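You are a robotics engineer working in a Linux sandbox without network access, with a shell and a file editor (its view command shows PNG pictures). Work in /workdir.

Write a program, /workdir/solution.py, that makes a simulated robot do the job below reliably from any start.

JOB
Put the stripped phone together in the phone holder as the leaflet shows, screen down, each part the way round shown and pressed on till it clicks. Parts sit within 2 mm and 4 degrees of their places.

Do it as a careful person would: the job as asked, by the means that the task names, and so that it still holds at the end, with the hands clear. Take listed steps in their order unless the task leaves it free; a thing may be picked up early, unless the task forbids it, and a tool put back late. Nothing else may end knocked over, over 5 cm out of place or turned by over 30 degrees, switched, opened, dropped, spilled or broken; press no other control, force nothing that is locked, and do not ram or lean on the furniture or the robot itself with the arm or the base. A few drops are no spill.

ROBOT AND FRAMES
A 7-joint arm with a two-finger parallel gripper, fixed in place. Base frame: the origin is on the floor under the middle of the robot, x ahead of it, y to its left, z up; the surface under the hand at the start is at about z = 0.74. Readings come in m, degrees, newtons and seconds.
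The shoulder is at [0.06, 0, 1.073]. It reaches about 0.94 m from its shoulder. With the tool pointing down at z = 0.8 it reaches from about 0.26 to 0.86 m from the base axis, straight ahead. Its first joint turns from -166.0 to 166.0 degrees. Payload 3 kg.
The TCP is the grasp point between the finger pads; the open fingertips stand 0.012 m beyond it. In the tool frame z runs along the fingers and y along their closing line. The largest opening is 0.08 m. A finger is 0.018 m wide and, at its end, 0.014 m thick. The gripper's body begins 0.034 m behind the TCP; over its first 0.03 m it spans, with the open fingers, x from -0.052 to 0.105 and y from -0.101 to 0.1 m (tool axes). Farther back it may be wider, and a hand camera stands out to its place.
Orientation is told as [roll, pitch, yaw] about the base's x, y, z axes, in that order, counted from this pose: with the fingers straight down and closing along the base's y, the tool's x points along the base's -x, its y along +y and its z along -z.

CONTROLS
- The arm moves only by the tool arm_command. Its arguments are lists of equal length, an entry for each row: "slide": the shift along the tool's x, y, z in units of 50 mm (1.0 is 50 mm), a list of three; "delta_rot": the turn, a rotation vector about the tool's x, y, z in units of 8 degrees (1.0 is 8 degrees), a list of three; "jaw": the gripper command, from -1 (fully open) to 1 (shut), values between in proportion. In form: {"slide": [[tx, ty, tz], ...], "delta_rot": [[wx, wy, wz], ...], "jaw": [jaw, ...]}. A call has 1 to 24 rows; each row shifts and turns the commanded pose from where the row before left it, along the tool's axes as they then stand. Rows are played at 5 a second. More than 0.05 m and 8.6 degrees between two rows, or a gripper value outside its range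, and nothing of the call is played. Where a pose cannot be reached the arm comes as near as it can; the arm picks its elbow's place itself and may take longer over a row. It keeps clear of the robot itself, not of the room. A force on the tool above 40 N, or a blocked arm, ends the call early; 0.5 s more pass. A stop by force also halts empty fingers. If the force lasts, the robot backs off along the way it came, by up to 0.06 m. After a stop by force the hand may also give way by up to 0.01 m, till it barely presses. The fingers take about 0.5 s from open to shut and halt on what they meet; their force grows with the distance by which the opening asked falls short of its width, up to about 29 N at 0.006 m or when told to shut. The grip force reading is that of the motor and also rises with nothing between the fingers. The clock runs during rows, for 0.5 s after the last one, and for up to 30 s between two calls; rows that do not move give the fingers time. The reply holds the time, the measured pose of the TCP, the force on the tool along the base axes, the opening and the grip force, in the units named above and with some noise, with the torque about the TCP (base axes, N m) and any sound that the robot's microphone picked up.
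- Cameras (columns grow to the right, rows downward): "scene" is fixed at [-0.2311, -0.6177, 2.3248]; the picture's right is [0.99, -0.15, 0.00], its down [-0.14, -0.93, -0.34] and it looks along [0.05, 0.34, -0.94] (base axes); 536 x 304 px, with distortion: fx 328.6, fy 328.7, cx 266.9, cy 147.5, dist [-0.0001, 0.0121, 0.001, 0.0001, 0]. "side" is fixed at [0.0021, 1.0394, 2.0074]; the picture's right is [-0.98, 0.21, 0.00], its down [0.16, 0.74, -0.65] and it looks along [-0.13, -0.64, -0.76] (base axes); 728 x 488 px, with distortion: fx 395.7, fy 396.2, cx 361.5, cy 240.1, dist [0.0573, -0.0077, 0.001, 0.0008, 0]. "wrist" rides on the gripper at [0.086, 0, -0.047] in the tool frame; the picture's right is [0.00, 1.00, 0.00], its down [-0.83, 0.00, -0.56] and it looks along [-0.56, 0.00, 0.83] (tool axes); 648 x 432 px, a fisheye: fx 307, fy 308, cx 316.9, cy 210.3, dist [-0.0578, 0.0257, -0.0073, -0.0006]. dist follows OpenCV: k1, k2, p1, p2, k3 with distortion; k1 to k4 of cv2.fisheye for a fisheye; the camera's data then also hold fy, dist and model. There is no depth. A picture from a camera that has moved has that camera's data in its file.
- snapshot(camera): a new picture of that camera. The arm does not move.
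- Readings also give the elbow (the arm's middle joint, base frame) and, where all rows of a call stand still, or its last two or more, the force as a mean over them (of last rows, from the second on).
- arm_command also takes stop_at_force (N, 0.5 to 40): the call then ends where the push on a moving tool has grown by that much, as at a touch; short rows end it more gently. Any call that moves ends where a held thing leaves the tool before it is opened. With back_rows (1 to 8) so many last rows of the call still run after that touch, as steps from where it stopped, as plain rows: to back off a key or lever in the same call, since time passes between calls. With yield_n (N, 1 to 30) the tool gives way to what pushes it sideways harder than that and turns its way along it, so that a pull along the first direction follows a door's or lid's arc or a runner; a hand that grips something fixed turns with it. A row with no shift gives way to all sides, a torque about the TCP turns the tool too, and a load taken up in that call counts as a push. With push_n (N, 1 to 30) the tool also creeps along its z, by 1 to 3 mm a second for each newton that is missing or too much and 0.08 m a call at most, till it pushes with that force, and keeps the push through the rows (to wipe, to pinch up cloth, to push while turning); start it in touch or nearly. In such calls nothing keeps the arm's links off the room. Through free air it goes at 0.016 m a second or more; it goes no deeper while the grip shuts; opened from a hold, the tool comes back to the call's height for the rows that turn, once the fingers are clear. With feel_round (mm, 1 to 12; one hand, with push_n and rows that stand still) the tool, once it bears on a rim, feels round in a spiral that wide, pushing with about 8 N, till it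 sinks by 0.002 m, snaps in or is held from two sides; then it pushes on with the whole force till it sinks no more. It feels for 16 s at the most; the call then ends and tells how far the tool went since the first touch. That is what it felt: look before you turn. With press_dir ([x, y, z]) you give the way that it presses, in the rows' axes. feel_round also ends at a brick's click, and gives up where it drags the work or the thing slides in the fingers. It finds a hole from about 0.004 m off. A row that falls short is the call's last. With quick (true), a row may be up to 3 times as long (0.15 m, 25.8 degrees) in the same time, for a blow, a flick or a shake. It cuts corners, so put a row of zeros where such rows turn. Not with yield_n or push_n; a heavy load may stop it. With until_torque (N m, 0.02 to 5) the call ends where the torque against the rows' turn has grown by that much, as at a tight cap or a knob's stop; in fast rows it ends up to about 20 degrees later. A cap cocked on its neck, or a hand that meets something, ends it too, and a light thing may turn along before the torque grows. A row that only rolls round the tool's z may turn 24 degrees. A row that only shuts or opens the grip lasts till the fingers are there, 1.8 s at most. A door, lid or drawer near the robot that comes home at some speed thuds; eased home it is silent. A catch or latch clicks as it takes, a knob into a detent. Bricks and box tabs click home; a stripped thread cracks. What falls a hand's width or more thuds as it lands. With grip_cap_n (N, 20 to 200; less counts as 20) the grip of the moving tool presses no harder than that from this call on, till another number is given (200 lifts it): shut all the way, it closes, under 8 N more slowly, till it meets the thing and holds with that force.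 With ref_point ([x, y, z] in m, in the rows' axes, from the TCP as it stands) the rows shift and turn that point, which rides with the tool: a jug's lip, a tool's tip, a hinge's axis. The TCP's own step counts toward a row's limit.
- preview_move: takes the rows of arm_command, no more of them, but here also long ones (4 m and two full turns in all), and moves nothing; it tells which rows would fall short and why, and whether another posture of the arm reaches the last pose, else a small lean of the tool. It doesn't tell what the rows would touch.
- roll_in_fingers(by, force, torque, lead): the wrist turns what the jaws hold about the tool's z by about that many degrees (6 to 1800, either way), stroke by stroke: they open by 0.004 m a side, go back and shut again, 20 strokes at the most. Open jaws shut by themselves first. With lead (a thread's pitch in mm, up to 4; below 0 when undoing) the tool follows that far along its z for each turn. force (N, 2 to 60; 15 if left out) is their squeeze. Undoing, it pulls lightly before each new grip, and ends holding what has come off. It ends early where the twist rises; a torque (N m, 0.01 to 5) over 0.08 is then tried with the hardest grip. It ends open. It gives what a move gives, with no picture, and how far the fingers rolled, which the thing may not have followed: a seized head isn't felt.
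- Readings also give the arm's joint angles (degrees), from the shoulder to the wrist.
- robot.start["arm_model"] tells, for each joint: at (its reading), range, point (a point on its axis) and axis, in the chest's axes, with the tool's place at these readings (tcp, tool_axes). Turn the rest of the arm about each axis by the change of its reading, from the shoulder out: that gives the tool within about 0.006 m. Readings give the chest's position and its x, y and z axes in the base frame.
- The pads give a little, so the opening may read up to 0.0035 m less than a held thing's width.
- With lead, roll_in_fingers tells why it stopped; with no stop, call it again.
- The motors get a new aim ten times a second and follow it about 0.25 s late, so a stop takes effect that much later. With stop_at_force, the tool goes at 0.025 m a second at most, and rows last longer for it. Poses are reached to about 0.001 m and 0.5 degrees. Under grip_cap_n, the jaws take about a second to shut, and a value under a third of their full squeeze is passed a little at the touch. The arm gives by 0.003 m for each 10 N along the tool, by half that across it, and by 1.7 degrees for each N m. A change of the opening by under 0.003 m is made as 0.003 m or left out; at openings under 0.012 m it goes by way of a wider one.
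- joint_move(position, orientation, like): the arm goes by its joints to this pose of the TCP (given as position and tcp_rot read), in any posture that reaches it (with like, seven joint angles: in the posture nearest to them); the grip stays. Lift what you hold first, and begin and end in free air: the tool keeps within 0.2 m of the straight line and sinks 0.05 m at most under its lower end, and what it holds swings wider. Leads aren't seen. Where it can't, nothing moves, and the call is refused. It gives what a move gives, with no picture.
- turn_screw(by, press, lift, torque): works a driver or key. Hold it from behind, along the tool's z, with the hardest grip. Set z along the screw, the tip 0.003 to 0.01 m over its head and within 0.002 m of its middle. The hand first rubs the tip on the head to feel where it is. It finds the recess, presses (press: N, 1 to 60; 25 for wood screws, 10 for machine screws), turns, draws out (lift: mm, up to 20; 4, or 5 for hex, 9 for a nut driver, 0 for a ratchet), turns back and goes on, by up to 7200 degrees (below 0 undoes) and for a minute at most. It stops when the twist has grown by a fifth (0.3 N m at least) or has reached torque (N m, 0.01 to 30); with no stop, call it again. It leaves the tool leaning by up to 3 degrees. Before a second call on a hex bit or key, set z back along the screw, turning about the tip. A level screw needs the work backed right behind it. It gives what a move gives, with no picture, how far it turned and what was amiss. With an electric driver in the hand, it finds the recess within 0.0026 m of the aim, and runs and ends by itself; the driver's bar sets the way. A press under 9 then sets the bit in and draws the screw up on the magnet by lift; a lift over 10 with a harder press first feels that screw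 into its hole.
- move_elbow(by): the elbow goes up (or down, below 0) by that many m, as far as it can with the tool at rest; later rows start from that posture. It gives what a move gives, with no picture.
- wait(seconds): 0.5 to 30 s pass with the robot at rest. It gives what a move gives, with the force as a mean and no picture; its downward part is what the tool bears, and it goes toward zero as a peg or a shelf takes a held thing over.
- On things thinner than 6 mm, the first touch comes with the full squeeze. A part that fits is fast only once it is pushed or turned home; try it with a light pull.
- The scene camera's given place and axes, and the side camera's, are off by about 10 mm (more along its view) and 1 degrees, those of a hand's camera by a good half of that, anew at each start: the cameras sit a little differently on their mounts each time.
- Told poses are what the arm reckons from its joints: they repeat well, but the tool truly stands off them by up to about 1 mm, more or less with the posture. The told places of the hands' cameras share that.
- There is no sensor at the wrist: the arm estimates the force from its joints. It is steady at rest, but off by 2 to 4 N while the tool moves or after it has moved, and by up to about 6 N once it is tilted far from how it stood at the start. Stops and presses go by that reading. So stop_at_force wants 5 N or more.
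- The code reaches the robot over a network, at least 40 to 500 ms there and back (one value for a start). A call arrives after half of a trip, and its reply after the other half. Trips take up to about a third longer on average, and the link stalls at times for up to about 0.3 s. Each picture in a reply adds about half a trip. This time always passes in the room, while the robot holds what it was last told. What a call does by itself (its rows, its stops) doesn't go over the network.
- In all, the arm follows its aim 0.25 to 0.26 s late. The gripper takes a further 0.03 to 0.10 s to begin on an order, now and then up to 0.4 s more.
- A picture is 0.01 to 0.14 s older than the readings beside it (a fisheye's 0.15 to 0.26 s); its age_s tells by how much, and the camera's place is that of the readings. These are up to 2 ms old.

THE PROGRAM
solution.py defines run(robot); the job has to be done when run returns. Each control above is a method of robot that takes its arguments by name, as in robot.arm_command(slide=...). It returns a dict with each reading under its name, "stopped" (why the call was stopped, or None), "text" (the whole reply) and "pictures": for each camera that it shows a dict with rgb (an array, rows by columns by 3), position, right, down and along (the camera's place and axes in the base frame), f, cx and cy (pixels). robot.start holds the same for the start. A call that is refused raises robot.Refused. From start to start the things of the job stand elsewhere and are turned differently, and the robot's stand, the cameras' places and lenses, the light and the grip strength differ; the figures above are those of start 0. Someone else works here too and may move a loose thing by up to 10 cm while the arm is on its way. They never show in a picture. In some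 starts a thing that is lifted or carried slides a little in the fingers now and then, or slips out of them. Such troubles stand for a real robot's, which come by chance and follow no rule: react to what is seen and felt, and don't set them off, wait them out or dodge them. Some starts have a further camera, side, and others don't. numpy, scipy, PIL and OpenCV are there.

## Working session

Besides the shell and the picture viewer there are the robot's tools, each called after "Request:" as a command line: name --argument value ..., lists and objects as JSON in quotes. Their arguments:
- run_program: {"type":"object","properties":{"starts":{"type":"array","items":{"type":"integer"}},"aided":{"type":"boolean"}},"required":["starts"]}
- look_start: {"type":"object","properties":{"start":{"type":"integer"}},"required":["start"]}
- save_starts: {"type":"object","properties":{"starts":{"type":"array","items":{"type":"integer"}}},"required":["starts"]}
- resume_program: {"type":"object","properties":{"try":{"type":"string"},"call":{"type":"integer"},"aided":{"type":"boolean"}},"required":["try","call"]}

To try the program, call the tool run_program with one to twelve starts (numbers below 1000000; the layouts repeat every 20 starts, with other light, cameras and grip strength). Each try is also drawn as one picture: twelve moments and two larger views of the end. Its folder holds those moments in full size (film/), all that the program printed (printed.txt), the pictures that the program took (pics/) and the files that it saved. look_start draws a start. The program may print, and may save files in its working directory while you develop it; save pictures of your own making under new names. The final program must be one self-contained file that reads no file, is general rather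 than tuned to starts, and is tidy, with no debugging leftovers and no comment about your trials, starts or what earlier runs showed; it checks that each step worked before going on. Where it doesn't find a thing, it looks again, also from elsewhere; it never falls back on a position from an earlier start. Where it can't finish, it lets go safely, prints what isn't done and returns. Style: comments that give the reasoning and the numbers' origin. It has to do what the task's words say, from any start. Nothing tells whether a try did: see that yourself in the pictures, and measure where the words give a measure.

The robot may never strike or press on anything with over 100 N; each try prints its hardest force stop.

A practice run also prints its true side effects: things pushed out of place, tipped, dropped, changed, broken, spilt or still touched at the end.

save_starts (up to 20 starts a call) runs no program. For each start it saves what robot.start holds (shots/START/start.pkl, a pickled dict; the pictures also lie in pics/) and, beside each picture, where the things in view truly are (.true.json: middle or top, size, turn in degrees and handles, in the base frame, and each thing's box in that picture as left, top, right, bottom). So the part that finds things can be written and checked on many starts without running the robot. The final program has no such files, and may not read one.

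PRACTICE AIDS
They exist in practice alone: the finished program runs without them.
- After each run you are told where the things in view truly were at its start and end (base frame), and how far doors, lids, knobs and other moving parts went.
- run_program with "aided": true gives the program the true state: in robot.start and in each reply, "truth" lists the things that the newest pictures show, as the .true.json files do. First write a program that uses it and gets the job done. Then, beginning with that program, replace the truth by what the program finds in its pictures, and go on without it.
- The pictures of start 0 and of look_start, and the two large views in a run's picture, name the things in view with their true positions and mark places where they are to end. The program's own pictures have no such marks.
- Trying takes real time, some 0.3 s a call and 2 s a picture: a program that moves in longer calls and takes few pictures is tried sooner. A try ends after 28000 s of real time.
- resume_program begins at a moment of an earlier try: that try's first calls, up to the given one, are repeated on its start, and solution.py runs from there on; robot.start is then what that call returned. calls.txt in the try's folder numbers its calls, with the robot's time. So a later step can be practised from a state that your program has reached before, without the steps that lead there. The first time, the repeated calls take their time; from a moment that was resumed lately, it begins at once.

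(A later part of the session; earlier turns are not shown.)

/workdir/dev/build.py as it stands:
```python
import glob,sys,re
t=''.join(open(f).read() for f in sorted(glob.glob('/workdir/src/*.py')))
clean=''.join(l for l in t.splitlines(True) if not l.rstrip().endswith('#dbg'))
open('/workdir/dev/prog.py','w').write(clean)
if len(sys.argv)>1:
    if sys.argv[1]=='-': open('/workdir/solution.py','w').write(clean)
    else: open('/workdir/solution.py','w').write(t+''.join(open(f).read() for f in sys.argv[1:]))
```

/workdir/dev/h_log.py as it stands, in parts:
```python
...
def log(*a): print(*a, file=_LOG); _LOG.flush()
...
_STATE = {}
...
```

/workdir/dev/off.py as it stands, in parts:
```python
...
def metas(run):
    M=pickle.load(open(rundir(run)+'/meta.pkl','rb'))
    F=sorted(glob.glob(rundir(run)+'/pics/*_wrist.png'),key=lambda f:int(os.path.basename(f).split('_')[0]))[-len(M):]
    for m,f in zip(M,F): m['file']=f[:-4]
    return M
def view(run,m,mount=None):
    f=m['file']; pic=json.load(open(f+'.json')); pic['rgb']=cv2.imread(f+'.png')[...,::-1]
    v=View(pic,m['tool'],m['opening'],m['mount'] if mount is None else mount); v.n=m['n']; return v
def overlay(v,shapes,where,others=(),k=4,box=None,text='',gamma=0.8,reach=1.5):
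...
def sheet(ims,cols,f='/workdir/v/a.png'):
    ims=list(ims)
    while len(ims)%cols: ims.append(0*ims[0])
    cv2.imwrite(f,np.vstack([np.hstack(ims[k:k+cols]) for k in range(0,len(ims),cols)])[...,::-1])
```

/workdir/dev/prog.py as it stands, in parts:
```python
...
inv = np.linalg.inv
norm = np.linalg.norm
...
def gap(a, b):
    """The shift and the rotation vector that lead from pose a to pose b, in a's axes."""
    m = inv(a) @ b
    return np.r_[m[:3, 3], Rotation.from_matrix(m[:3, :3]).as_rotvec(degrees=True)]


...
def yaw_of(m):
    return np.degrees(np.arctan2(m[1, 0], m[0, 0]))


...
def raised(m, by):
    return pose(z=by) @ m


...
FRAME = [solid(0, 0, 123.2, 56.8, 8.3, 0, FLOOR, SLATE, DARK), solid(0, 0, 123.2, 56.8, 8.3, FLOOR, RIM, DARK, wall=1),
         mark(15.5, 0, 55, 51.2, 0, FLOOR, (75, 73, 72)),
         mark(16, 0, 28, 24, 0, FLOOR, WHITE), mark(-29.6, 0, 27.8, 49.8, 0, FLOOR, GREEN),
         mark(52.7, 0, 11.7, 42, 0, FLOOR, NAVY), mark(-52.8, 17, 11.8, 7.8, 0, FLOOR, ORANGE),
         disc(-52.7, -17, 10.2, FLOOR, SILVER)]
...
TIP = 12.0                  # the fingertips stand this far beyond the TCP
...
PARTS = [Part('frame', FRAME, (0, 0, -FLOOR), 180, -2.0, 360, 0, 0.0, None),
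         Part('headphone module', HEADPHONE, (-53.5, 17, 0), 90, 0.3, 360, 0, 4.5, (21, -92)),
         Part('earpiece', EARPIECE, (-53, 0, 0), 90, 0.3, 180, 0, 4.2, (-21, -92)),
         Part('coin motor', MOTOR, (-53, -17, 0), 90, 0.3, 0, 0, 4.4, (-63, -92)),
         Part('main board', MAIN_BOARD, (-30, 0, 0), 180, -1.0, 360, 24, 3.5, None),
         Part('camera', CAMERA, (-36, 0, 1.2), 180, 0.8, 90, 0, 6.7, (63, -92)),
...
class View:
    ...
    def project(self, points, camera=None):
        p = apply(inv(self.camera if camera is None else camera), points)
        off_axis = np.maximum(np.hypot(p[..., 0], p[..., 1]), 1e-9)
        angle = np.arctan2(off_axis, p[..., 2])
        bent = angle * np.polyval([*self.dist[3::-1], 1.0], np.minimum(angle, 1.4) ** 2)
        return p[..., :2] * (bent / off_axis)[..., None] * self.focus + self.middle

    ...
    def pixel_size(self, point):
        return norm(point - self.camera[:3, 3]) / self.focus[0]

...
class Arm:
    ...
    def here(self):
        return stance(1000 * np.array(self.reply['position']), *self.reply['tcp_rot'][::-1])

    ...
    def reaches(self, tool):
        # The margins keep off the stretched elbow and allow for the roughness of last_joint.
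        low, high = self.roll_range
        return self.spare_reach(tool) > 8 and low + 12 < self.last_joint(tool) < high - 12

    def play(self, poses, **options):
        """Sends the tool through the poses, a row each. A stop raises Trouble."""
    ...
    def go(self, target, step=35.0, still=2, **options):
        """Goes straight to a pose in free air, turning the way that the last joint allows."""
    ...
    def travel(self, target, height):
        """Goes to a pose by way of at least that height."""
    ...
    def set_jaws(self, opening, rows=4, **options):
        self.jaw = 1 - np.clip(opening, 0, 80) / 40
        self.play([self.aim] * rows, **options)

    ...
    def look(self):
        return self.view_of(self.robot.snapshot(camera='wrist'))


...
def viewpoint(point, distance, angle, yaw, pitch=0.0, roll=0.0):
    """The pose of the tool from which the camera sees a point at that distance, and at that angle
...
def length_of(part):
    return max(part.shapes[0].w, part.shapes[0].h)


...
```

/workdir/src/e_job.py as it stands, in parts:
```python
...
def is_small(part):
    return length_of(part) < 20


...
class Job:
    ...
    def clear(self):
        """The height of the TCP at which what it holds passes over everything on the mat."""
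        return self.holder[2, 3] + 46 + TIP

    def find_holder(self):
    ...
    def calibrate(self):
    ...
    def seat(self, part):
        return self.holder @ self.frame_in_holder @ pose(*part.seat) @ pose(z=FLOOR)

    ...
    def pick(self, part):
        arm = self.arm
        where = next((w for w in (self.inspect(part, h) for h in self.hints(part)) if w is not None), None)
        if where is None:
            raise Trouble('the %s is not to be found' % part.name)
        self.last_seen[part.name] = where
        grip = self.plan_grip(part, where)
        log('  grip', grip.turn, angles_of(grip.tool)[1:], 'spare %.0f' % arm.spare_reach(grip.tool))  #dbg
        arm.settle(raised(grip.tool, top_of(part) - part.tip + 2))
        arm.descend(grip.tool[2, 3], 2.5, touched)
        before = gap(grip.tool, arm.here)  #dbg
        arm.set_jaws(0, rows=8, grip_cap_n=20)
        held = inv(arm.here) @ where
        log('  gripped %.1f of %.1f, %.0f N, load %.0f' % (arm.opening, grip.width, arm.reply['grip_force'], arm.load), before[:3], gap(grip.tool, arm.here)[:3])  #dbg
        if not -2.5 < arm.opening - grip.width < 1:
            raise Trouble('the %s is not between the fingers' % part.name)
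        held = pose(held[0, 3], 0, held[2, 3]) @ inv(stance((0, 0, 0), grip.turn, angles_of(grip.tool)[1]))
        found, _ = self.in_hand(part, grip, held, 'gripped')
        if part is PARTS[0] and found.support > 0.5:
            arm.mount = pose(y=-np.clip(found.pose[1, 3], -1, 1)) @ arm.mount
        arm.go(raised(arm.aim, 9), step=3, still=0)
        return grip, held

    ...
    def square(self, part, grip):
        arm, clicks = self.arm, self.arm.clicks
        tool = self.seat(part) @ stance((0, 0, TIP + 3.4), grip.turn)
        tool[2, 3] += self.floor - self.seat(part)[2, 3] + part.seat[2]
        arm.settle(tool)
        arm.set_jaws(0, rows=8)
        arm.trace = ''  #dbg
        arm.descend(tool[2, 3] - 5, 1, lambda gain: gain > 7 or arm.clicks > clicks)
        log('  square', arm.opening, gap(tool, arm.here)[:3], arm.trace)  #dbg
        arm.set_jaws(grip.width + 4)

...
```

Request:
resume_program --try "019_start7" --call 118 --aided true

```text
start 7: the program ran to its end; ended at 505 s after 253 calls; force stops 1, the hardest at 40 N; side effects: none; picture: runs/026_start7/film.png
truly, at the start (base frame, m): phone frame middle [0.572, 0.125, 0.754], turned -47.0 degrees; coin motor middle [0.197, 0.508, 0.753], turned -51.0 degrees; grilled earpiece middle [0.224, 0.476, 0.753], turned -51.0 degrees; headphone module middle [0.25, 0.443, 0.753], turned -51.0 degrees; phone main board middle [0.272, 0.546, 0.753], turned -51.0 degrees; square camera middle [0.277, 0.411, 0.754], turned -51.0 degrees; narrow charging board middle [0.326, 0.481, 0.753], turned -51.0 degrees; inner cover middle [0.346, 0.601, 0.753], turned -51.0 degrees; long loudspeaker middle [0.397, 0.539, 0.754], turned -51.0 degrees; flat battery middle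 [0.639, 0.188, 0.754], turned -47.0 degrees; phone back shell middle [0.706, 0.251, 0.755], turned -47.0 degrees; large parts rest middle [0.639, 0.188, 0.749], turned -47.0 degrees
truly, at the end (base frame, m): phone frame middle [0.469, 0.349, 0.76], turned -45.0 degrees; coin motor middle [0.198, 0.507, 0.753], turned -45.0 degrees; grilled earpiece middle [0.226, 0.476, 0.753], turned -49.0 degrees; headphone module middle [0.443, 0.399, 0.763], turned -44.0 degrees; phone main board middle [0.273, 0.545, 0.753], turned -50.0 degrees; square camera middle [0.279, 0.41, 0.754], turned -50.0 degrees; narrow charging board middle [0.328, 0.48, 0.753], turned -49.0 degrees; inner cover middle [0.346, 0.6, 0.753], turned -50.0 degrees; long loudspeaker middle [0.398, 0.539, 0.754], turned -50.0 degrees; flat battery middle [0.639, 0.188, 0.754], turned -47.0 degrees; phone back shell middle [0.706, 0.251, 0.755], turned -47.0 degrees; small parts rest middle [0.309, 0.517, 0.748], turned -50.0 degrees; small plug middle [0.189, 0.592, 0.744], turned -45.0 degrees; charging lead middle [0.084, 0.558, 0.742]; large plug middle [0.119, 0.664, 0.744], turned -45.0 degrees; blue phone middle [0.259, 0.725, 0.769], turned -45.0 degrees
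```

```bash
cd /workdir; cat runs/026_start7/log.txt | grep -v "  truth" | grep -v "#" | cut -c1-160
```

```text
base [223.9 475.2 763.8 | -139.6 0.3 -179.8]
-1 8.4 4.0 [0.27 0.62 1.  ] open 9.7 7.0 20 N 0  [223, 476, 755] y-49 t3 
-1 8.4 4.0 [ 0.04 -0.36  0.4 ] open 9.2 6.7 27 N 0  [224, 475, 754] y-49 t0 
-1 8.4 4.0 [0.14 0.77 1.5 ] open 9.7 6.7 35 N 0  [223, 476, 754] y-49 t0 
-1 8.4 4.0 [ 0.05 -1.14  0.4 ] open 9.7 7.0 20 N -0  [223, 474, 755] y-49 t5 
-1 7.6 4.0 [0.18 0.42 1.2 ] open 10.0 6.7 32 N -2  [222, 475, 753] y-49 t0 
-1 7.6 4.0 [-0.09 -0.34  1.1 ] open 9.5 6.7 32 N -2  [222, 474, 753] y-49 t0 
-1 7.6 4.0 [0.2 0.7 1.3] open 9.2 7.0 18 N -1  [222, 475, 753] y-49 t0 
-1 7.6 4.0 [ 0.18 -0.51  1.1 ] open 7.8 6.7 29 N -0  [223, 474, 754] y-49 t0 
0.2 8.4 4.0 [ 0.32  0.54 -0.8 ] open 10.0 6.7 37 N -1  [222, 475, 755] y-49 t0 
0.2 8.4 4.0 [ 0.18 -0.37 -0.6 ] open 7.8 6.7 29 N -1  [223, 474, 753] y-49 t1 
0.2 8.4 4.0 [-0.1   0.57 -0.3 ] open 9.7 7.0 21 N -0  [222, 475, 754] y-49 t0 
0.2 8.4 4.0 [-0.34 -0.68 -0.2 ] open 9.7 7.0 20 N -1  [223, 474, 754] y-49 t0 
0.2 7.6 4.0 [-0.06  0.22 -0.4 ] open 7.8 6.7 30 N -0  [223, 475, 754] y-49 t0 
0.2 7.6 4.0 [ 0.17 -0.51 -0.5 ] open 9.7 6.7 30 N -1  [223, 474, 753] y-49 t0 
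0.2 7.6 4.0 [-0.36  0.88 -0.1 ] open 9.5 7.0 17 N -1  [222, 476, 754] y-49 t0 
0.2 7.6 4.0 [ 0.16 -0.65  0.1 ] open 10.0 6.7 33 N -1  [224, 475, 753] y-49 t0 
1.2 8.4 4.0 [-0.33  0.38 -0.7 ] open 7.8 6.7 30 N 0  [223, 476, 753] y-50 t0 
1.2 8.4 4.0 [-0.17 -0.28 -1.4 ] open 9.7 7.0 20 N 0  [224, 475, 754] y-50 t2 
1.2 8.4 4.0 [-0.04  0.49 -1.2 ] open 8.1 6.7 36 N 0  [223, 476, 754] y-49 t3 
1.2 8.4 4.0 [ 0.21 -0.87 -1.2 ] open 7.0 7.0 19 N 0  [224, 474, 754] y-49 t1 
1.2 7.6 4.0 [-0.17  0.65 -1.2 ] open 10.0 6.7 34 N -0  [223, 475, 753] y-49 t1 
1.2 7.6 4.0 [-0.03 -0.29 -0.9 ] open 7.8 6.7 30 N -1  [223, 475, 754] y-49 t0 
1.2 7.6 4.0 [ 0.14  0.91 -1.6 ] open 9.7 6.7 37 N 1  [222, 475, 753] y-49 t0 
1.2 7.6 4.0 [-0.2 -0.7 -1.3] open 9.2 7.0 19 N 1  [224, 475, 755] y-50 t4 
-1 8.4 0 [-0.11  0.3   1.3 ] open 10.0 7.0 21 N 1  [224, 476, 755] y-49 t4 
-1 8.4 0 [ 0.1  -0.57  0.4 ] open 10.0 6.7 36 N -1  [224, 475, 754] y-49 t0 
-1 8.4 0 [-0.07  0.86  0.9 ] open 9.2 7.0 19 N 0  [223, 476, 755] y-48 t0 
-1 8.4 0 [-0.04 -0.56  0.9 ] open 9.2 7.0 19 N 2  [225, 477, 756] y-49 t7 
-1 7.6 0 [0.02 0.14 1.1 ] open 7.3 6.7 35 N -0  [225, 477, 753] y-49 t0 
-1 7.6 0 [-0.32 -0.54  1.1 ] open 7.8 6.7 29 N 0  [226, 477, 753] y-49 t0 
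-1 7.6 0 [0.13 0.63 1.  ] open 7.8 6.7 30 N 0  [225, 477, 754] y-49 t1 
-1 7.6 0 [ 0.08 -0.85  1.3 ] open 7.8 6.7 30 N -0  [226, 476, 753] y-50 t1 
0.2 8.4 0 [-0.17  0.51 -0.4 ] open 9.7 6.7 34 N -0  [225, 477, 753] y-49 t0 
0.2 8.4 0 [-0.26 -0.62 -0.1 ] open 7.8 6.7 30 N -0  [226, 476, 755] y-49 t1 
0.2 8.4 0 [0.04 0.42 0.2 ] open 8.9 7.0 22 N -0  [225, 477, 754] y-49 t0 
0.2 8.4 0 [ 0.15 -0.79  0.2 ] open 10.0 7.0 21 N -0  [226, 477, 754] y-49 t1 
0.2 7.6 0 [ 0.02  0.28 -1.1 ] open 8.1 0.0 0 N 1  [227, 476, 753] y-52 t0 w 1: the force on the tool passed its li
0.2 7.6 0 [ 0.17 -0.51 -0.4 ] open 9.7 6.7 27 N -1  [226, 477, 753] y-49 t0 
0.2 7.6 0 [0.28 0.76 0.4 ] open 9.5 7.0 21 N 0  [225, 478, 754] y-49 t0 
0.2 7.6 0 [ 0.38 -0.6  -0.1 ] open 8.1 6.7 28 N 0  [226, 476, 753] y-49 t1 
calls 252 time 205
```

```bash
cd /workdir; grep -h "truth.*\(rest\|holder\|leaflet\)" runs/019_*/log.txt runs/015_*/log.txt | sort | uniq -c | head -20; cd dev; python - <<'E'
from off import *
ims=[]
M=metas('019_start18')
for m in M:
    if m['label'] in('gripped','hover') and m['part']=='frame':
        v=view('',m); ims.append(cv2.resize(overlay(v,FRAME,v.tool@m['extra']['held'],k=640,box=(317,270,215)),(640,640)))
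sheet(ims,2)
E
```

```text
      1       truth small parts rest [339, 518, 748] (-35.0, 0)
```

View /workdir/v/a.png

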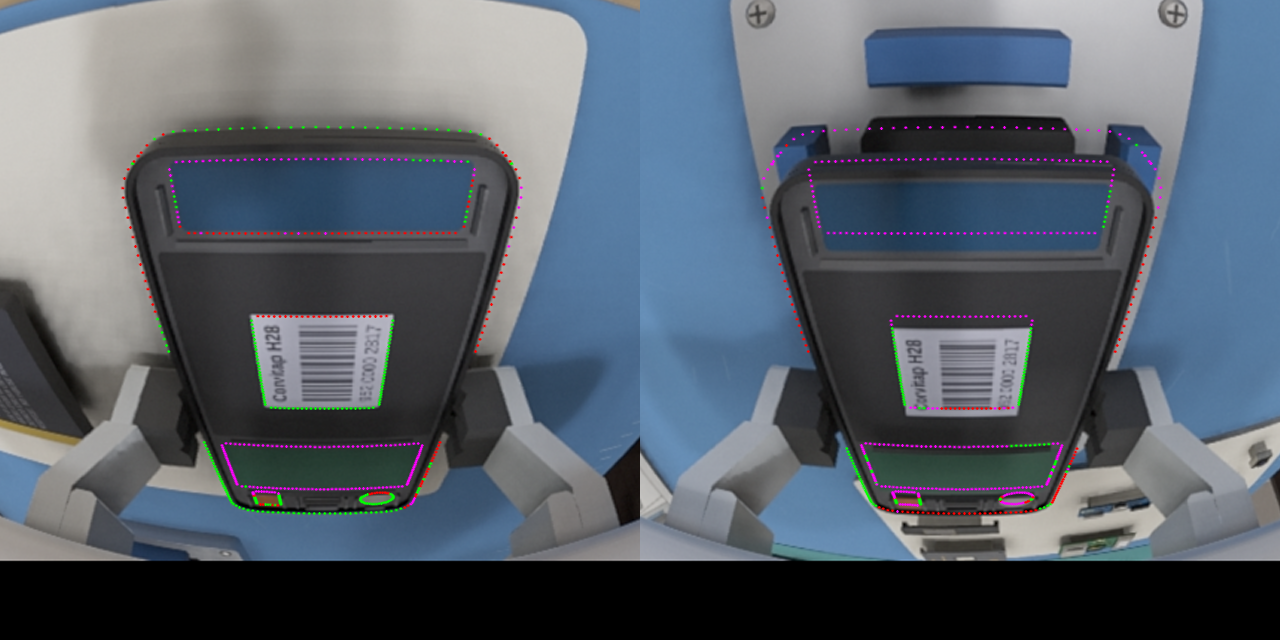

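```bash
cd /workdir; python - <<'E'
s=open('src/e_job.py').read()
s=s.replace("arm.set_jaws(0, rows=8, grip_cap_n=20)","arm.set_jaws(grip.width - 2.7, rows=6, grip_cap_n=20)")
s=s.replace("        arm.set_jaws(0, rows=8)\n","        arm.set_jaws(grip.width - 2.7, rows=6)\n")
s=s.replace("return self.holder[2, 3] + 46 + TIP","return self.holder[2, 3] + 39 + TIP")
open('src/e_job.py','w').write(s)
E
cat > dev/h_x.py <<'E'
KEY={'frame':'phone frame','headphone module':'headphone','earpiece':'earpiece','coin motor':'coin','main board':'main board','camera':'square camera','charging board':'charging board','inner cover':'inner cover','loudspeaker':'loudspeaker','battery':'battery','back shell':'back shell'}
def _run(robot):
    j = Job(robot); arm = j.arm; j.find_holder(); j.calibrate()
    rng = np.random.default_rng(int(abs(robot.start['position'][0]) * 1e4))
    for part in PARTS[1:] + PARTS[:1]:
        _STATE['part'] = part.name
        try:
            grip, held = j.pick(part)
            origin = arm.here[:3, 3]
            target = raised(j.seat(part) @ inv(held), 20); target[2, 3] = j.clear
            poses = []; play = arm.play; aim = arm.aim
            def fake(p, **k): poses.extend(p); arm.aim = p[-1]
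            arm.play = fake; arm.go(raised(aim, j.clear - aim[2, 3]), still=0); n0 = len(poses); arm.go(target, still=0)
            del arm.play; arm.aim = aim
            k = int(rng.integers(0, min(n0 + 5, len(poses) - 2)))
            if k >= n0: arm.play(poses[:n0]); poses = poses[n0:]; k -= n0
            rows = []
            for t in poses[:k + 3]: rows.append(gap(arm.aim, t)); arm.aim = t
            rows = np.array(rows); op = 1 - min(80, grip.width + 8) / 40
            arm.reply = robot.arm_command(slide=(rows[:, :3] / 50).tolist(), delta_rot=(rows[:, 3:] / 8).tolist(), jaw=[arm.jaw] * (k + 1) + [op] * 2)
            arm.jaw = op; arm.aim = arm.here
            at = arm.here[:3, 3].copy(); at[2] = 748
            arm.travel(viewpoint(at, 230, 20, yaw_of(j.holder) + 180), j.clear); arm.label = 'drop-far'; arm.look()
            t = [t for t in robot.truth if KEY[part.name] in t['name'] and 'size' in t]
            if not t: log('DROP', part.name, 'unseen'); continue
            t = t[0]; c = 1e3 * np.array(t['centre'])
            log('DROP %-17s row %d moved %3.0f from hand %3.0f z %.0f yaw %+.0f tilt %d' % (part.name, k, norm(c[:2] - origin[:2]), norm(c[:2] - at[:2]), c[2], t['yaw'] - yaw_of(j.last_seen[part.name]), t['tilt']), t['size'])
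            for turn in (180, 120):
                tool = viewpoint(c, 120 if is_small(part) else 170, 18, yaw_of(j.holder) + turn)
                if arm.reaches(tool): arm.travel(tool, j.clear); arm.label = 'drop-near'; arm.look()
        except Trouble as e:
            log('DROP', part.name, 'TROUBLE', e); arm.set_jaws(60); arm.go(raised(arm.here, 40))
E
python dev/build.py dev/h_log.py dev/h_x.py
```

```text
(no output)
```

Request:
run_program --starts '[3,4,5,6,10]' --aided true

```text
start 3: the program ran to its end; ended at 413 s after 293 calls; force stops 0; side effects: none; picture: runs/027_start3/film.png
truly, at the start (base frame, m): phone frame middle [0.569, 0.145, 0.754], turned -44.0 degrees; coin motor middle [0.235, 0.478, 0.753], turned -35.0 degrees; grilled earpiece middle [0.269, 0.454, 0.753], turned -35.0 degrees; headphone module middle [0.304, 0.43, 0.753], turned -35.0 degrees; phone main board middle [0.297, 0.535, 0.753], turned -35.0 degrees; square camera middle [0.338, 0.406, 0.754], turned -35.0 degrees; narrow charging board middle [0.366, 0.486, 0.753], turned -35.0 degrees; inner cover middle [0.353, 0.608, 0.753], turned -35.0 degrees; long loudspeaker middle [0.419, 0.562, 0.754], turned -35.0 degrees; flat battery middle [0.634, 0.211, 0.754], turned -44.0 degrees; phone back shell middle [0.698, 0.277, 0.755], turned -44.0 degrees; large parts rest middle [0.634, 0.211, 0.749], turned -44.0 degrees
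truly, at the end (base frame, m): phone frame middle [0.544, 0.243, 0.75], turned -44.0 degrees; coin motor middle [0.367, 0.437, 0.746], turned -41.0 degrees; grilled earpiece middle [0.304, 0.448, 0.746], turned -36.0 degrees; headphone module middle [0.417, 0.431, 0.742], turned -37.0 degrees; phone main board middle [0.382, 0.469, 0.746], turned -33.0 degrees; square camera middle [0.362, 0.404, 0.747], turned -34.0 degrees; narrow charging board middle [0.403, 0.448, 0.742], turned 138.0 degrees; inner cover middle [0.439, 0.475, 0.748], turned -61.0 degrees; long loudspeaker middle [0.423, 0.557, 0.751], turned -34.0 degrees; flat battery middle [0.591, 0.268, 0.747], turned -44.0 degrees; phone back shell middle [0.618, 0.32, 0.763], turned -46.0 degrees; large parts rest middle [0.634, 0.211, 0.749], turned -44.0 degrees; phone leaflet middle [0.727, 0.522, 0.873], turned -44.0 degrees; worn thumb stick middle [0.844, 0.144, 0.753], turned -45.0 degrees; small parts rest middle [0.339, 0.517, 0.748], turned -35.0 degrees; worn thumb stick middle [0.89, 0.098, 0.753], turned -45.0 degrees

start 4: the program ran to its end; ended at 450 s after 312 calls; force stops 0; side effects: none; picture: runs/027_start4/film.png
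truly, at the start (base frame, m): phone frame middle [0.58, 0.124, 0.754], turned -54.0 degrees; coin motor middle [0.227, 0.443, 0.753], turned -33.0 degrees; grilled earpiece middle [0.262, 0.42, 0.753], turned -33.0 degrees; headphone module middle [0.297, 0.397, 0.753], turned -33.0 degrees; phone main board middle [0.287, 0.502, 0.753], turned -33.0 degrees; square camera middle [0.332, 0.375, 0.754], turned -33.0 degrees; narrow charging board middle [0.358, 0.456, 0.753], turned -33.0 degrees; inner cover middle [0.341, 0.577, 0.753], turned -33.0 degrees; long loudspeaker middle [0.408, 0.533, 0.754], turned -33.0 degrees; flat battery middle [0.654, 0.178, 0.754], turned -54.0 degrees; phone back shell middle [0.729, 0.232, 0.755], turned -54.0 degrees; small parts rest middle [0.33, 0.486, 0.748], turned -33.0 degrees; charging lead middle [0.119, 0.593, 0.742]; small plug middle [0.224, 0.628, 0.744], turned -45.0 degrees
truly, at the end (base frame, m): phone frame middle [0.535, 0.259, 0.75], turned -48.0 degrees; coin motor middle [0.333, 0.429, 0.746], turned -39.0 degrees; grilled earpiece middle [0.31, 0.422, 0.746], turned -36.0 degrees; headphone module middle [0.408, 0.406, 0.742], turned -73.0 degrees; phone main board middle [0.313, 0.49, 0.746], turned -34.0 degrees; square camera middle [0.424, 0.418, 0.754], turned 140.0 degrees; narrow charging board middle [0.431, 0.4, 0.751], turned -36.0 degrees; inner cover middle [0.38, 0.534, 0.751], turned -21.0 degrees; long loudspeaker middle [0.409, 0.534, 0.754], turned -32.0 degrees; flat battery middle [0.609, 0.241, 0.747], turned -51.0 degrees; phone back shell middle [0.649, 0.287, 0.753], turned -53.0 degrees; large parts rest middle [0.654, 0.178, 0.749], turned -54.0 degrees; small parts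 rest middle [0.33, 0.487, 0.748], turned -33.0 degrees; worn thumb stick middle [0.844, 0.144, 0.753], turned -45.0 degrees; phone leaflet middle [0.695, 0.639, 0.873], turned -36.0 degrees; worn thumb stick middle [0.89, 0.098, 0.753], turned -45.0 degrees

start 5: the program ran to its end; ended at 494 s after 279 calls; force stops 0; side effects: none; picture: runs/027_start5/film.png
truly, at the start (base frame, m): phone frame middle [0.542, 0.262, 0.754], turned -68.0 degrees; coin motor middle [0.234, 0.641, 0.753], turned -57.0 degrees; grilled earpiece middle [0.257, 0.606, 0.753], turned -57.0 degrees; headphone module middle [0.279, 0.571, 0.753], turned -57.0 degrees; phone main board middle [0.312, 0.671, 0.753], turned -57.0 degrees; square camera middle [0.302, 0.536, 0.754], turned -57.0 degrees; narrow charging board middle [0.359, 0.599, 0.753], turned -57.0 degrees; inner cover middle [0.392, 0.717, 0.753], turned -57.0 degrees; long loudspeaker middle [0.436, 0.649, 0.754], turned -57.0 degrees; flat battery middle [0.627, 0.297, 0.754], turned -68.0 degrees; phone back shell middle [0.712, 0.331, 0.755], turned -68.0 degrees; small parts rest middle [0.345, 0.638, 0.748], turned -57.0 degrees
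truly, at the end (base frame, m): phone frame middle [0.518, 0.328, 0.751], turned -58.0 degrees; coin motor middle [0.352, 0.565, 0.746], turned -51.0 degrees; grilled earpiece middle [0.287, 0.593, 0.746], turned -54.0 degrees; headphone module middle [0.281, 0.572, 0.753], turned -59.0 degrees; phone main board middle [0.316, 0.667, 0.753], turned -56.0 degrees; square camera middle [0.332, 0.532, 0.747], turned -54.0 degrees; narrow charging board middle [0.36, 0.6, 0.753], turned -57.0 degrees; inner cover middle [0.413, 0.651, 0.754], turned -48.0 degrees; long loudspeaker middle [0.435, 0.649, 0.754], turned -58.0 degrees; flat battery middle [0.608, 0.32, 0.752], turned -65.0 degrees; phone back shell middle [0.638, 0.381, 0.755], turned -60.0 degrees; large parts rest middle [0.627, 0.297, 0.749], turned -68.0 degrees; worn thumb stick middle [0.808, 0.25, 0.753], turned -45.0 degrees; small parts rest middle [0.346, 0.639, 0.748], turned -57.0 degrees; worn thumb stick middle [0.854, 0.204, 0.753], turned -45.0 degrees; phone leaflet middle [0.699, 0.706, 0.873], turned -55.0 degrees

start 6: the program ran to its end; ended at 479 s after 290 calls; force stops 0; side effects: none; picture: runs/027_start6/film.png
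truly, at the start (base frame, m): phone frame middle [0.458, 0.148, 0.754], turned -45.0 degrees; coin motor middle [0.16, 0.5, 0.753], turned -52.0 degrees; grilled earpiece middle [0.186, 0.467, 0.753], turned -52.0 degrees; headphone module middle [0.212, 0.434, 0.753], turned -52.0 degrees; phone main board middle [0.235, 0.537, 0.753], turned -52.0 degrees; square camera middle [0.238, 0.401, 0.754], turned -52.0 degrees; narrow charging board middle [0.288, 0.47, 0.753], turned -52.0 degrees; inner cover middle [0.31, 0.59, 0.753], turned -52.0 degrees; long loudspeaker middle [0.36, 0.527, 0.754], turned -52.0 degrees; flat battery middle [0.523, 0.213, 0.754], turned -45.0 degrees; phone back shell middle [0.587, 0.279, 0.755], turned -45.0 degrees; small parts rest middle [0.271, 0.507, 0.748], turned -52.0 degrees; small plug middle [0.154, 0.628, 0.744], turned -45.0 degrees; charging lead middle [0.048, 0.593, 0.742]
truly, at the end (base frame, m): phone frame middle [0.451, 0.195, 0.752], turned -45.0 degrees; coin motor middle [0.328, 0.417, 0.742], turned -30.0 degrees; grilled earpiece middle [0.309, 0.441, 0.746], turned -47.0 degrees; headphone module middle [0.289, 0.435, 0.746], turned -48.0 degrees; phone main board middle [0.35, 0.45, 0.744], turned -40.0 degrees; square camera middle [0.342, 0.393, 0.743], turned -90.0 degrees; narrow charging board middle [0.393, 0.399, 0.761], turned -49.0 degrees; inner cover middle [0.365, 0.493, 0.748], turned -52.0 degrees; long loudspeaker middle [0.441, 0.395, 0.752], turned -47.0 degrees; flat battery middle [0.521, 0.217, 0.754], turned -45.0 degrees; phone back shell middle [0.506, 0.341, 0.762], turned -43.0 degrees; large parts rest middle [0.523, 0.213, 0.749], turned -45.0 degrees; worn thumb stick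 middle [0.773, 0.144, 0.753], turned -45.0 degrees; small parts rest middle [0.271, 0.507, 0.748], turned -52.0 degrees; worn thumb stick middle [0.819, 0.098, 0.753], turned -45.0 degrees; phone leaflet middle [0.576, 0.649, 0.873], turned -37.0 degrees

start 10: the program ran to its end; ended at 416 s after 281 calls; force stops 0; side effects: none; picture: runs/027_start10/film.png
truly, at the start (base frame, m): phone frame middle [0.644, 0.143, 0.754], turned -32.0 degrees; coin motor middle [0.301, 0.541, 0.753], turned -60.0 degrees; grilled earpiece middle [0.322, 0.505, 0.753], turned -60.0 degrees; headphone module middle [0.343, 0.468, 0.753], turned -60.0 degrees; phone main board middle [0.381, 0.567, 0.753], turned -60.0 degrees; square camera middle [0.364, 0.432, 0.754], turned -60.0 degrees; narrow charging board middle [0.424, 0.493, 0.753], turned -60.0 degrees; inner cover middle [0.463, 0.608, 0.753], turned -60.0 degrees; long loudspeaker middle [0.503, 0.539, 0.754], turned -60.0 degrees; flat battery middle [0.692, 0.221, 0.754], turned -32.0 degrees; phone back shell middle [0.741, 0.299, 0.755], turned -32.0 degrees; large parts rest middle [0.692, 0.221, 0.749], turned -32.0 degrees
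truly, at the end (base frame, m): phone frame middle [0.607, 0.239, 0.752], turned -44.0 degrees; coin motor middle [0.332, 0.523, 0.746], turned -57.0 degrees; grilled earpiece middle [0.445, 0.458, 0.746], turned -53.0 degrees; headphone module middle [0.383, 0.462, 0.746], turned -57.0 degrees; phone main board middle [0.502, 0.452, 0.742], turned -45.0 degrees; square camera middle [0.411, 0.403, 0.743], turned -69.0 degrees; narrow charging board middle [0.427, 0.492, 0.753], turned -60.0 degrees; inner cover middle [0.49, 0.549, 0.753], turned -61.0 degrees; long loudspeaker middle [0.501, 0.535, 0.754], turned -68.0 degrees; flat battery middle [0.692, 0.223, 0.754], turned -32.0 degrees; phone back shell middle [0.699, 0.333, 0.757], turned -39.0 degrees; large parts rest middle [0.692, 0.221, 0.749], turned -32.0 degrees; phone leaflet middle [0.85, 0.524, 0.873], turned -58.0 degrees; worn thumb stick middle [0.914, 0.144, 0.753], turned -45.0 degrees; small parts rest middle [0.412, 0.533, 0.748], turned -60.0 degrees; worn thumb stick middle [0.96, 0.098, 0.753], turned -45.0 degrees
```

```bash
cd /workdir; cat runs/027_*/log.txt | grep DROP | sort | cut -c1-150; grep -h "^  gripped [0-9]" runs/027_*/log.txt | sort -k4,4 -n | cut -c1-40 | uniq -c | head -60 | paste - - -
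```

```text
DROP back shell        row 1 moved  53 from hand  73 z 757 yaw -7 tilt 4 [0.126, 0.06, 0.008]
DROP back shell        row 2 moved  90 from hand  68 z 763 yaw -1 tilt 1 [0.126, 0.06, 0.008]
DROP back shell        row 2 moved  90 from hand  72 z 755 yaw +8 tilt 10 [0.126, 0.06, 0.008]
DROP back shell        row 2 moved  97 from hand  72 z 753 yaw +1 tilt 9 [0.126, 0.06, 0.008]
DROP back shell        row 2 moved 102 from hand  53 z 762 yaw +2 tilt 7 [0.126, 0.06, 0.008]
DROP battery           row 0 moved   1 from hand  59 z 754 yaw +0 tilt 0 [0.057, 0.053, 0.005]
DROP battery           row 0 moved   5 from hand  54 z 754 yaw -0 tilt 0 [0.057, 0.053, 0.005]
DROP battery           row 0 moved  30 from hand  70 z 752 yaw +3 tilt 11 [0.057, 0.053, 0.005]
DROP battery           row 1 moved  71 from hand  63 z 747 yaw +1 tilt 0 [0.057, 0.053, 0.005]
DROP battery           row 1 moved  78 from hand  59 z 747 yaw +3 tilt 0 [0.057, 0.053, 0.005]
DROP camera            row 0 moved  24 from hand  60 z 747 yaw +1 tilt 0 [0.011, 0.011, 0.006]
DROP camera            row 0 moved  29 from hand  56 z 747 yaw +3 tilt 0 [0.011, 0.011, 0.006]
DROP camera            row 0 moved  55 from hand  49 z 743 yaw -9 tilt 0 [0.011, 0.011, 0.006]
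DROP camera            row 1 moved 101 from hand  30 z 754 yaw +173 tilt 90 [0.011, 0.011, 0.006]
DROP camera            row 2 moved 104 from hand  68 z 743 yaw -39 tilt 0 [0.011, 0.011, 0.006]
DROP charging board    row 0 moved   1 from hand  69 z 753 yaw +0 tilt 0 [0.013, 0.044, 0.004]
DROP charging board    row 0 moved   3 from hand  64 z 753 yaw +0 tilt 0 [0.013, 0.044, 0.004]
DROP charging board    row 2 moved  60 from hand 100 z 742 yaw +187 tilt 174 [0.013, 0.044, 0.004]
DROP charging board    row 2 moved  91 from hand  62 z 751 yaw -3 tilt 0 [0.013, 0.044, 0.004]
DROP charging board    row 3 moved 126 from hand  62 z 761 yaw +2 tilt 5 [0.013, 0.044, 0.004]
DROP coin motor        row 0 moved  36 from hand  61 z 746 yaw +3 tilt 0 [0.011, 0.011, 0.004]
DROP coin motor        row 2 moved 108 from hand  58 z 746 yaw -6 tilt 0 [0.011, 0.011, 0.004]
DROP coin motor        row 3 moved 139 from hand  58 z 746 yaw -6 tilt 0 [0.011, 0.011, 0.004]
DROP coin motor        row 3 moved 141 from hand  51 z 746 yaw +6 tilt 0 [0.011, 0.011, 0.004]
DROP coin motor        row 4 moved 191 from hand  54 z 742 yaw +23 tilt 0 [0.011, 0.011, 0.004]
DROP earpiece          row 0 moved  34 from hand  61 z 746 yaw +3 tilt 0 [0.008, 0.013, 0.004]
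DROP earpiece          row 0 moved  35 from hand  64 z 746 yaw -1 tilt 0 [0.008, 0.013, 0.004]
DROP earpiece          row 0 moved  47 from hand  55 z 746 yaw -3 tilt 0 [0.008, 0.013, 0.004]
DROP earpiece          row 3 moved 126 from hand  58 z 746 yaw +4 tilt 0 [0.008, 0.013, 0.004]
DROP earpiece          row 3 moved 133 from hand  64 z 746 yaw +8 tilt 0 [0.008, 0.013, 0.004]
DROP frame             row 0 moved  48 from hand  55 z 752 yaw -0 tilt 10 [0.123, 0.057, 0.006]
DROP frame             row 1 moved  70 from hand  67 z 751 yaw +10 tilt 7 [0.123, 0.057, 0.006]
DROP frame             row 2 moved 100 from hand  55 z 750 yaw +1 tilt 6 [0.123, 0.057, 0.006]
DROP frame             row 2 moved 102 from hand  55 z 752 yaw -12 tilt 8 [0.123, 0.057, 0.006]
DROP frame             row 3 moved 142 from hand  61 z 750 yaw +6 tilt 7 [0.123, 0.057, 0.006]
DROP headphone module  row 0 moved   1 from hand  66 z 753 yaw -2 tilt 0 [0.012, 0.008, 0.004]
DROP headphone module  row 0 moved  40 from hand  65 z 746 yaw +3 tilt 0 [0.012, 0.008, 0.004]
DROP headphone module  row 0 moved  77 from hand  21 z 746 yaw +4 tilt 0 [0.012, 0.008, 0.004]
DROP headphone module  row 2 moved 111 from hand  46 z 742 yaw -40 tilt 0 [0.012, 0.008, 0.004]
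DROP headphone module  row 2 moved 111 from hand  63 z 742 yaw -7 tilt 0 [0.012, 0.008, 0.004]
DROP inner cover       row 1 moved  61 from hand  62 z 752 yaw +8 tilt 20 [0.045, 0.056, 0.004]
DROP inner cover       row 1 moved  65 from hand  58 z 753 yaw +6 tilt 25 [0.045, 0.056, 0.004]
DROP inner cover       row 1 moved  72 from hand  65 z 754 yaw +7 tilt 23 [0.045, 0.056, 0.004]
DROP inner cover       row 2 moved 111 from hand  58 z 748 yaw -0 tilt 5 [0.045, 0.056, 0.004]
DROP inner cover       row 4 moved 159 from hand  73 z 748 yaw -26 tilt 12 [0.045, 0.056, 0.004]
DROP loudspeaker       row 0 moved   1 from hand 105 z 754 yaw -1 tilt 0 [0.015, 0.053, 0.006]
DROP loudspeaker       row 0 moved   7 from hand  55 z 751 yaw +1 tilt 75 [0.015, 0.053, 0.006]
DROP loudspeaker       row 4 moved 154 from hand  57 z 752 yaw +4 tilt 0 [0.015, 0.053, 0.006]
DROP loudspeaker TROUBLE the loudspeaker is not between the fingers
DROP loudspeaker TROUBLE the loudspeaker is not between the fingers
DROP main board        row 0 moved   6 from hand  64 z 753 yaw +1 tilt 0 [0.03, 0.053, 0.003]
DROP main board        row 0 moved  28 from hand  66 z 746 yaw -2 tilt 0 [0.03, 0.053, 0.003]
DROP main board        row 2 moved 107 from hand  56 z 752 yaw +6 tilt 24 [0.03, 0.053, 0.003]
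DROP main board        row 4 moved 144 from hand  77 z 744 yaw +11 tilt 8 [0.03, 0.053, 0.003]
DROP main board        row 4 moved 167 from hand  68 z 742 yaw +15 tilt 0 [0.03, 0.053, 0.003]
      1   gripped 6.8 of 8.1, 24 N, load 1 [ 0.2	      1   gripped 6.8 of 8.1, 25 N, load 2 [-0.0	      1   gripped 6.8 of 8.1, 30 N, load 2 [ 0.0
      1   gripped 6.8 of 8.1, 31 N, load 1 [-0.1	      1   gripped 6.9 of 8.1, 24 N, load -0 [ 0.	      1   gripped 9.5 of 11.0, 18 N, load 1 [-0.
      1   gripped 9.5 of 11.0, 18 N, load 2 [ 0.	      1   gripped 9.5 of 11.0, 24 N, load 1 [-0.	      1   gripped 9.6 of 11.0, 18 N, load 0 [ 0.
      1   gripped 9.7 of 11.0, 20 N, load 1 [0.1	      1   gripped 9.7 of 11.1, 18 N, load 1 [ 0.	      1   gripped 9.8 of 11.1, 18 N, load -1 [0.
      1   gripped 9.8 of 11.1, 19 N, load 0 [ 0.	      1   gripped 9.9 of 11.1, 20 N, load 1 [-0.	      1   gripped 9.9 of 11.1, 21 N, load 0 [-0.
      1   gripped 11.3 of 12.5, 19 N, load 1 [ 0	      1   gripped 11.4 of 12.5, 17 N, load 0 [ 0	      1   gripped 11.4 of 12.5, 18 N, load 2 [ 0
      1   gripped 11.4 of 12.5, 18 N, load 2 [-0	      1   gripped 11.4 of 12.5, 21 N, load 0 [-0	      2   gripped 42.9 of 43.5, 18 N, load 1 [ 0
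      1   gripped 43.0 of 43.5, 18 N, load 1 [-0	      1   gripped 43.0 of 43.5, 19 N, load 0 [ 0	      1   gripped 43.0 of 43.5, 21 N, load 1 [ 0
      1   gripped 52.1 of 53.0, 18 N, load -0 [-	      1   gripped 52.2 of 53.0, 17 N, load 0 [ 0	      1   gripped 52.2 of 53.0, 18 N, load 0 [ 0
      1   gripped 52.2 of 53.0, 20 N, load -1 [0	      1   gripped 52.4 of 53.0, 19 N, load 2 [-0	      1   gripped 52.2 of 53.4, 19 N, load -0 [ 
      1   gripped 52.2 of 53.4, 20 N, load 0 [ 0	      1   gripped 52.4 of 53.4, 18 N, load 1 [-0	      2   gripped 52.4 of 53.4, 18 N, load 2 [ 0
      1   gripped 50.4 of 53.5, 1 N, load 2 [ 0.	      1   gripped 50.8 of 53.5, 0 N, load 1 [ 0.	      1   gripped 51.7 of 53.5, 2 N, load 5 [ 0.
      1   gripped 52.4 of 53.5, 19 N, load 2 [ 0	      1   gripped 52.6 of 53.5, 18 N, load 2 [ 0	      1   gripped 55.5 of 56.2, 20 N, load -0 [ 
      1   gripped 55.6 of 56.2, 18 N, load 0 [ 0	      1   gripped 55.6 of 56.2, 18 N, load 2 [-0	      1   gripped 55.7 of 56.2, 17 N, load -0 [ 
      1   gripped 55.9 of 56.2, 19 N, load 2 [-0	      1   gripped 56.0 of 56.8, 20 N, load -0 [0	      1   gripped 56.1 of 56.8, 21 N, load 2 [ 0
      1   gripped 56.2 of 56.8, 18 N, load 0 [ 0	      1   gripped 56.2 of 56.8, 18 N, load 2 [-0	      1   gripped 56.2 of 56.8, 19 N, load 1 [ 0
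      1   gripped 59.0 of 59.9, 20 N, load -1 [0	      1   gripped 59.2 of 59.9, 18 N, load 2 [ 0	      1   gripped 59.2 of 59.9, 18 N, load 2 [-0
      1   gripped 59.3 of 59.9, 18 N, load 2 [-0	      1   gripped 59.3 of 59.9, 19 N, load 1 [-0	
```

```bash
cd /workdir; for s in 3 4 5 6 10; do echo == $s; awk '/DROP inner/{f=1} /DROP battery/{f=0} f' runs/027_start$s/log.txt | head -9 | cut -c1-150; done
```

```text
== 3
DROP inner cover       row 4 moved 159 from hand  73 z 748 yaw -26 tilt 12 [0.045, 0.056, 0.004]
  steep ('[418.6 562.3 751.6 | -35.1 0.1 -0.0]', '0.86')
  both [418.8 562.4 752.0 | -34.9 0.3 -0.2] 0.93 1.00 [-0.09  0.09 -0.08]
  grip 180 [0. 0.] spare 132
  gripped 52.6 of 53.5, 18 N, load 2 [ 0.26  0.17 -0.38] [-0.22 -0.35 -0.28]
      truth long loudspeaker [419, 562, 754] (-35.0, 1)
  gripped [-0.25 -0.37 -0.41] [ 0.77 -0.14  0.1 ] 0.99 opening 52.6
      truth long loudspeaker [423, 557, 751] (-34.0, 75)
DROP loudspeaker       row 0 moved   7 from hand  55 z 751 yaw +1 tilt 75 [0.015, 0.053, 0.006]
== 4
DROP inner cover       row 1 moved  61 from hand  62 z 752 yaw +8 tilt 20 [0.045, 0.056, 0.004]
  steep ('[408.6 533.4 750.7 | -31.9 0.0 -0.0]', '0.82')
  both [408.6 533.3 751.2 | -32.0 0.2 -0.2] 0.84 0.88 [-0.03 -0.01 -0.02]
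  grip 180 [0. 0.] spare 161
  gripped 50.4 of 53.5, 1 N, load 2 [ 0.1   0.18 -0.35] [ 0.14  0.62 -1.15]
DROP loudspeaker TROUBLE the loudspeaker is not between the fingers
      truth phone main board [313, 490, 746] (-34.0, 0)
      truth inner cover [380, 534, 751] (-21.0, 19)
      truth long loudspeaker [409, 534, 754] (-32.0, 0)
== 5
DROP inner cover       row 1 moved  72 from hand  65 z 754 yaw +7 tilt 23 [0.045, 0.056, 0.004]
  steep ('[413.7 662.8 751.8 | 132.9 -0.0 0.0]', '0.28')
  steep ('[436.2 648.8 752.3 | -57.3 0.1 -0.0]', '0.62')
  both [436.1 648.9 751.7 | -57.1 0.1 -0.2] 0.65 0.68 [-0.05 -0.05 -0.05]
  grip 180 [0. 0.] spare 50
  gripped 51.7 of 53.5, 2 N, load 5 [ 0.31 -0.6  -1.26] [ 0.15 -0.35 -2.56]
      truth coin motor [352, 565, 746] (-51.0, 0)
      truth grilled earpiece [287, 593, 746] (-54.0, 0)
      truth headphone module [281, 572, 753] (-59.0, 0)
== 6
DROP inner cover       row 2 moved 111 from hand  58 z 748 yaw -0 tilt 5 [0.045, 0.056, 0.004]
  steep ('[360.8 526.3 751.4 | -51.0 0.1 0.0]', '0.88')
  both [360.7 526.3 751.5 | -51.3 0.1 0.1] 0.93 0.99 [-0.07 -0.04 -0.06]
  grip 180 [0. 0.] spare 192
  gripped 52.4 of 53.5, 19 N, load 2 [ 0.04 -0.01 -0.15] [ 0.12  0.06 -0.15]
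      truth long loudspeaker [360, 526, 755] (-52.0, 2)
  gripped [ 0.58  0.35 -1.39] [-1.42 -0.41 -0.08] 0.84 opening 52.4
      truth long loudspeaker [441, 395, 752] (-47.0, 0)
DROP loudspeaker       row 4 moved 154 from hand  57 z 752 yaw +4 tilt 0 [0.015, 0.053, 0.006]
== 10
DROP inner cover       row 1 moved  65 from hand  58 z 753 yaw +6 tilt 25 [0.045, 0.056, 0.004]
  steep ('[479.0 563.0 750.0 | 126.0 0.1 -0.0]', '0.31')
  steep ('[503.1 538.2 751.4 | -62.7 0.0 -0.0]', '0.56')
  both [503.7 538.7 750.8 | -62.7 0.1 -0.0] 0.42 0.45 [-0.01  0.04  0.  ]
  grip 180 [0. 0.] spare 101
  gripped 50.8 of 53.5, 0 N, load 1 [ 0.04  0.13 -0.47] [ 0.04  0.13 -0.47]
DROP loudspeaker TROUBLE the loudspeaker is not between the fingers
      truth inner cover [490, 549, 753] (-61.0, 24)
      truth long loudspeaker [501, 535, 754] (-68.0, 0)
```

```bash
cd /workdir/dev; python - <<'E'
from off import *
from offk import KEY
E
cat >> off.py <<'E'
KEY={'frame':'phone frame','headphone module':'headphone','earpiece':'earpiece','coin motor':'coin','main board':'main board','camera':'square camera','charging board':'charging board','inner cover':'inner cover','loudspeaker':'loudspeaker','battery':'battery','back shell':'back shell'}
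PART={p.name:p for p in PARTS}
def tru(m,name=None):
    t=[t for t in m['truth'] or [] if KEY[name or m['part']] in t['name'] and 'size' in t]
    return t[0] if t else None
def crop(v,c,h,S=200,text=''):
    k=S/(2*h); M=np.array([[k,0,S/2-k*c[0]],[0,k,S/2-k*c[1]]]); im=np.ascontiguousarray(np.clip(cv2.warpAffine(v.rgb,M,(S,S),flags=cv2.INTER_CUBIC),0,255).astype(np.uint8))
    for i,t in enumerate(text.split('\n')): cv2.putText(im,t,(3,13+13*i),0,0.42,(255,255,0),2); cv2.putText(im,t,(3,13+13*i),0,0.42,(0,0,0),1)
    return im
E
python - <<'E'
from off import *
ims=[]
for s in (3,4,5,6,10):
    seen=set()
    for m in metas('027_start%d'%s):
        if m['label']=='drop-near' and m['part'] not in seen:
            seen.add(m['part']); t=tru(m)
            if t and t['tilt']>3:
                v=view('',m); c=1e3*np.array(t['centre']); ims.append(crop(v,v.project(c),(length_of(PART[m['part']])*0.7+18)/v.pixel_size(c),256,'%d %s t%d'%(s,m['part'],t['tilt'])))
sheet(ims,5)
E
```

```text
Traceback (most recent call last):
  File "<stdin>", line 2, in <module>
ModuleNotFoundError: No module named 'offk'
```

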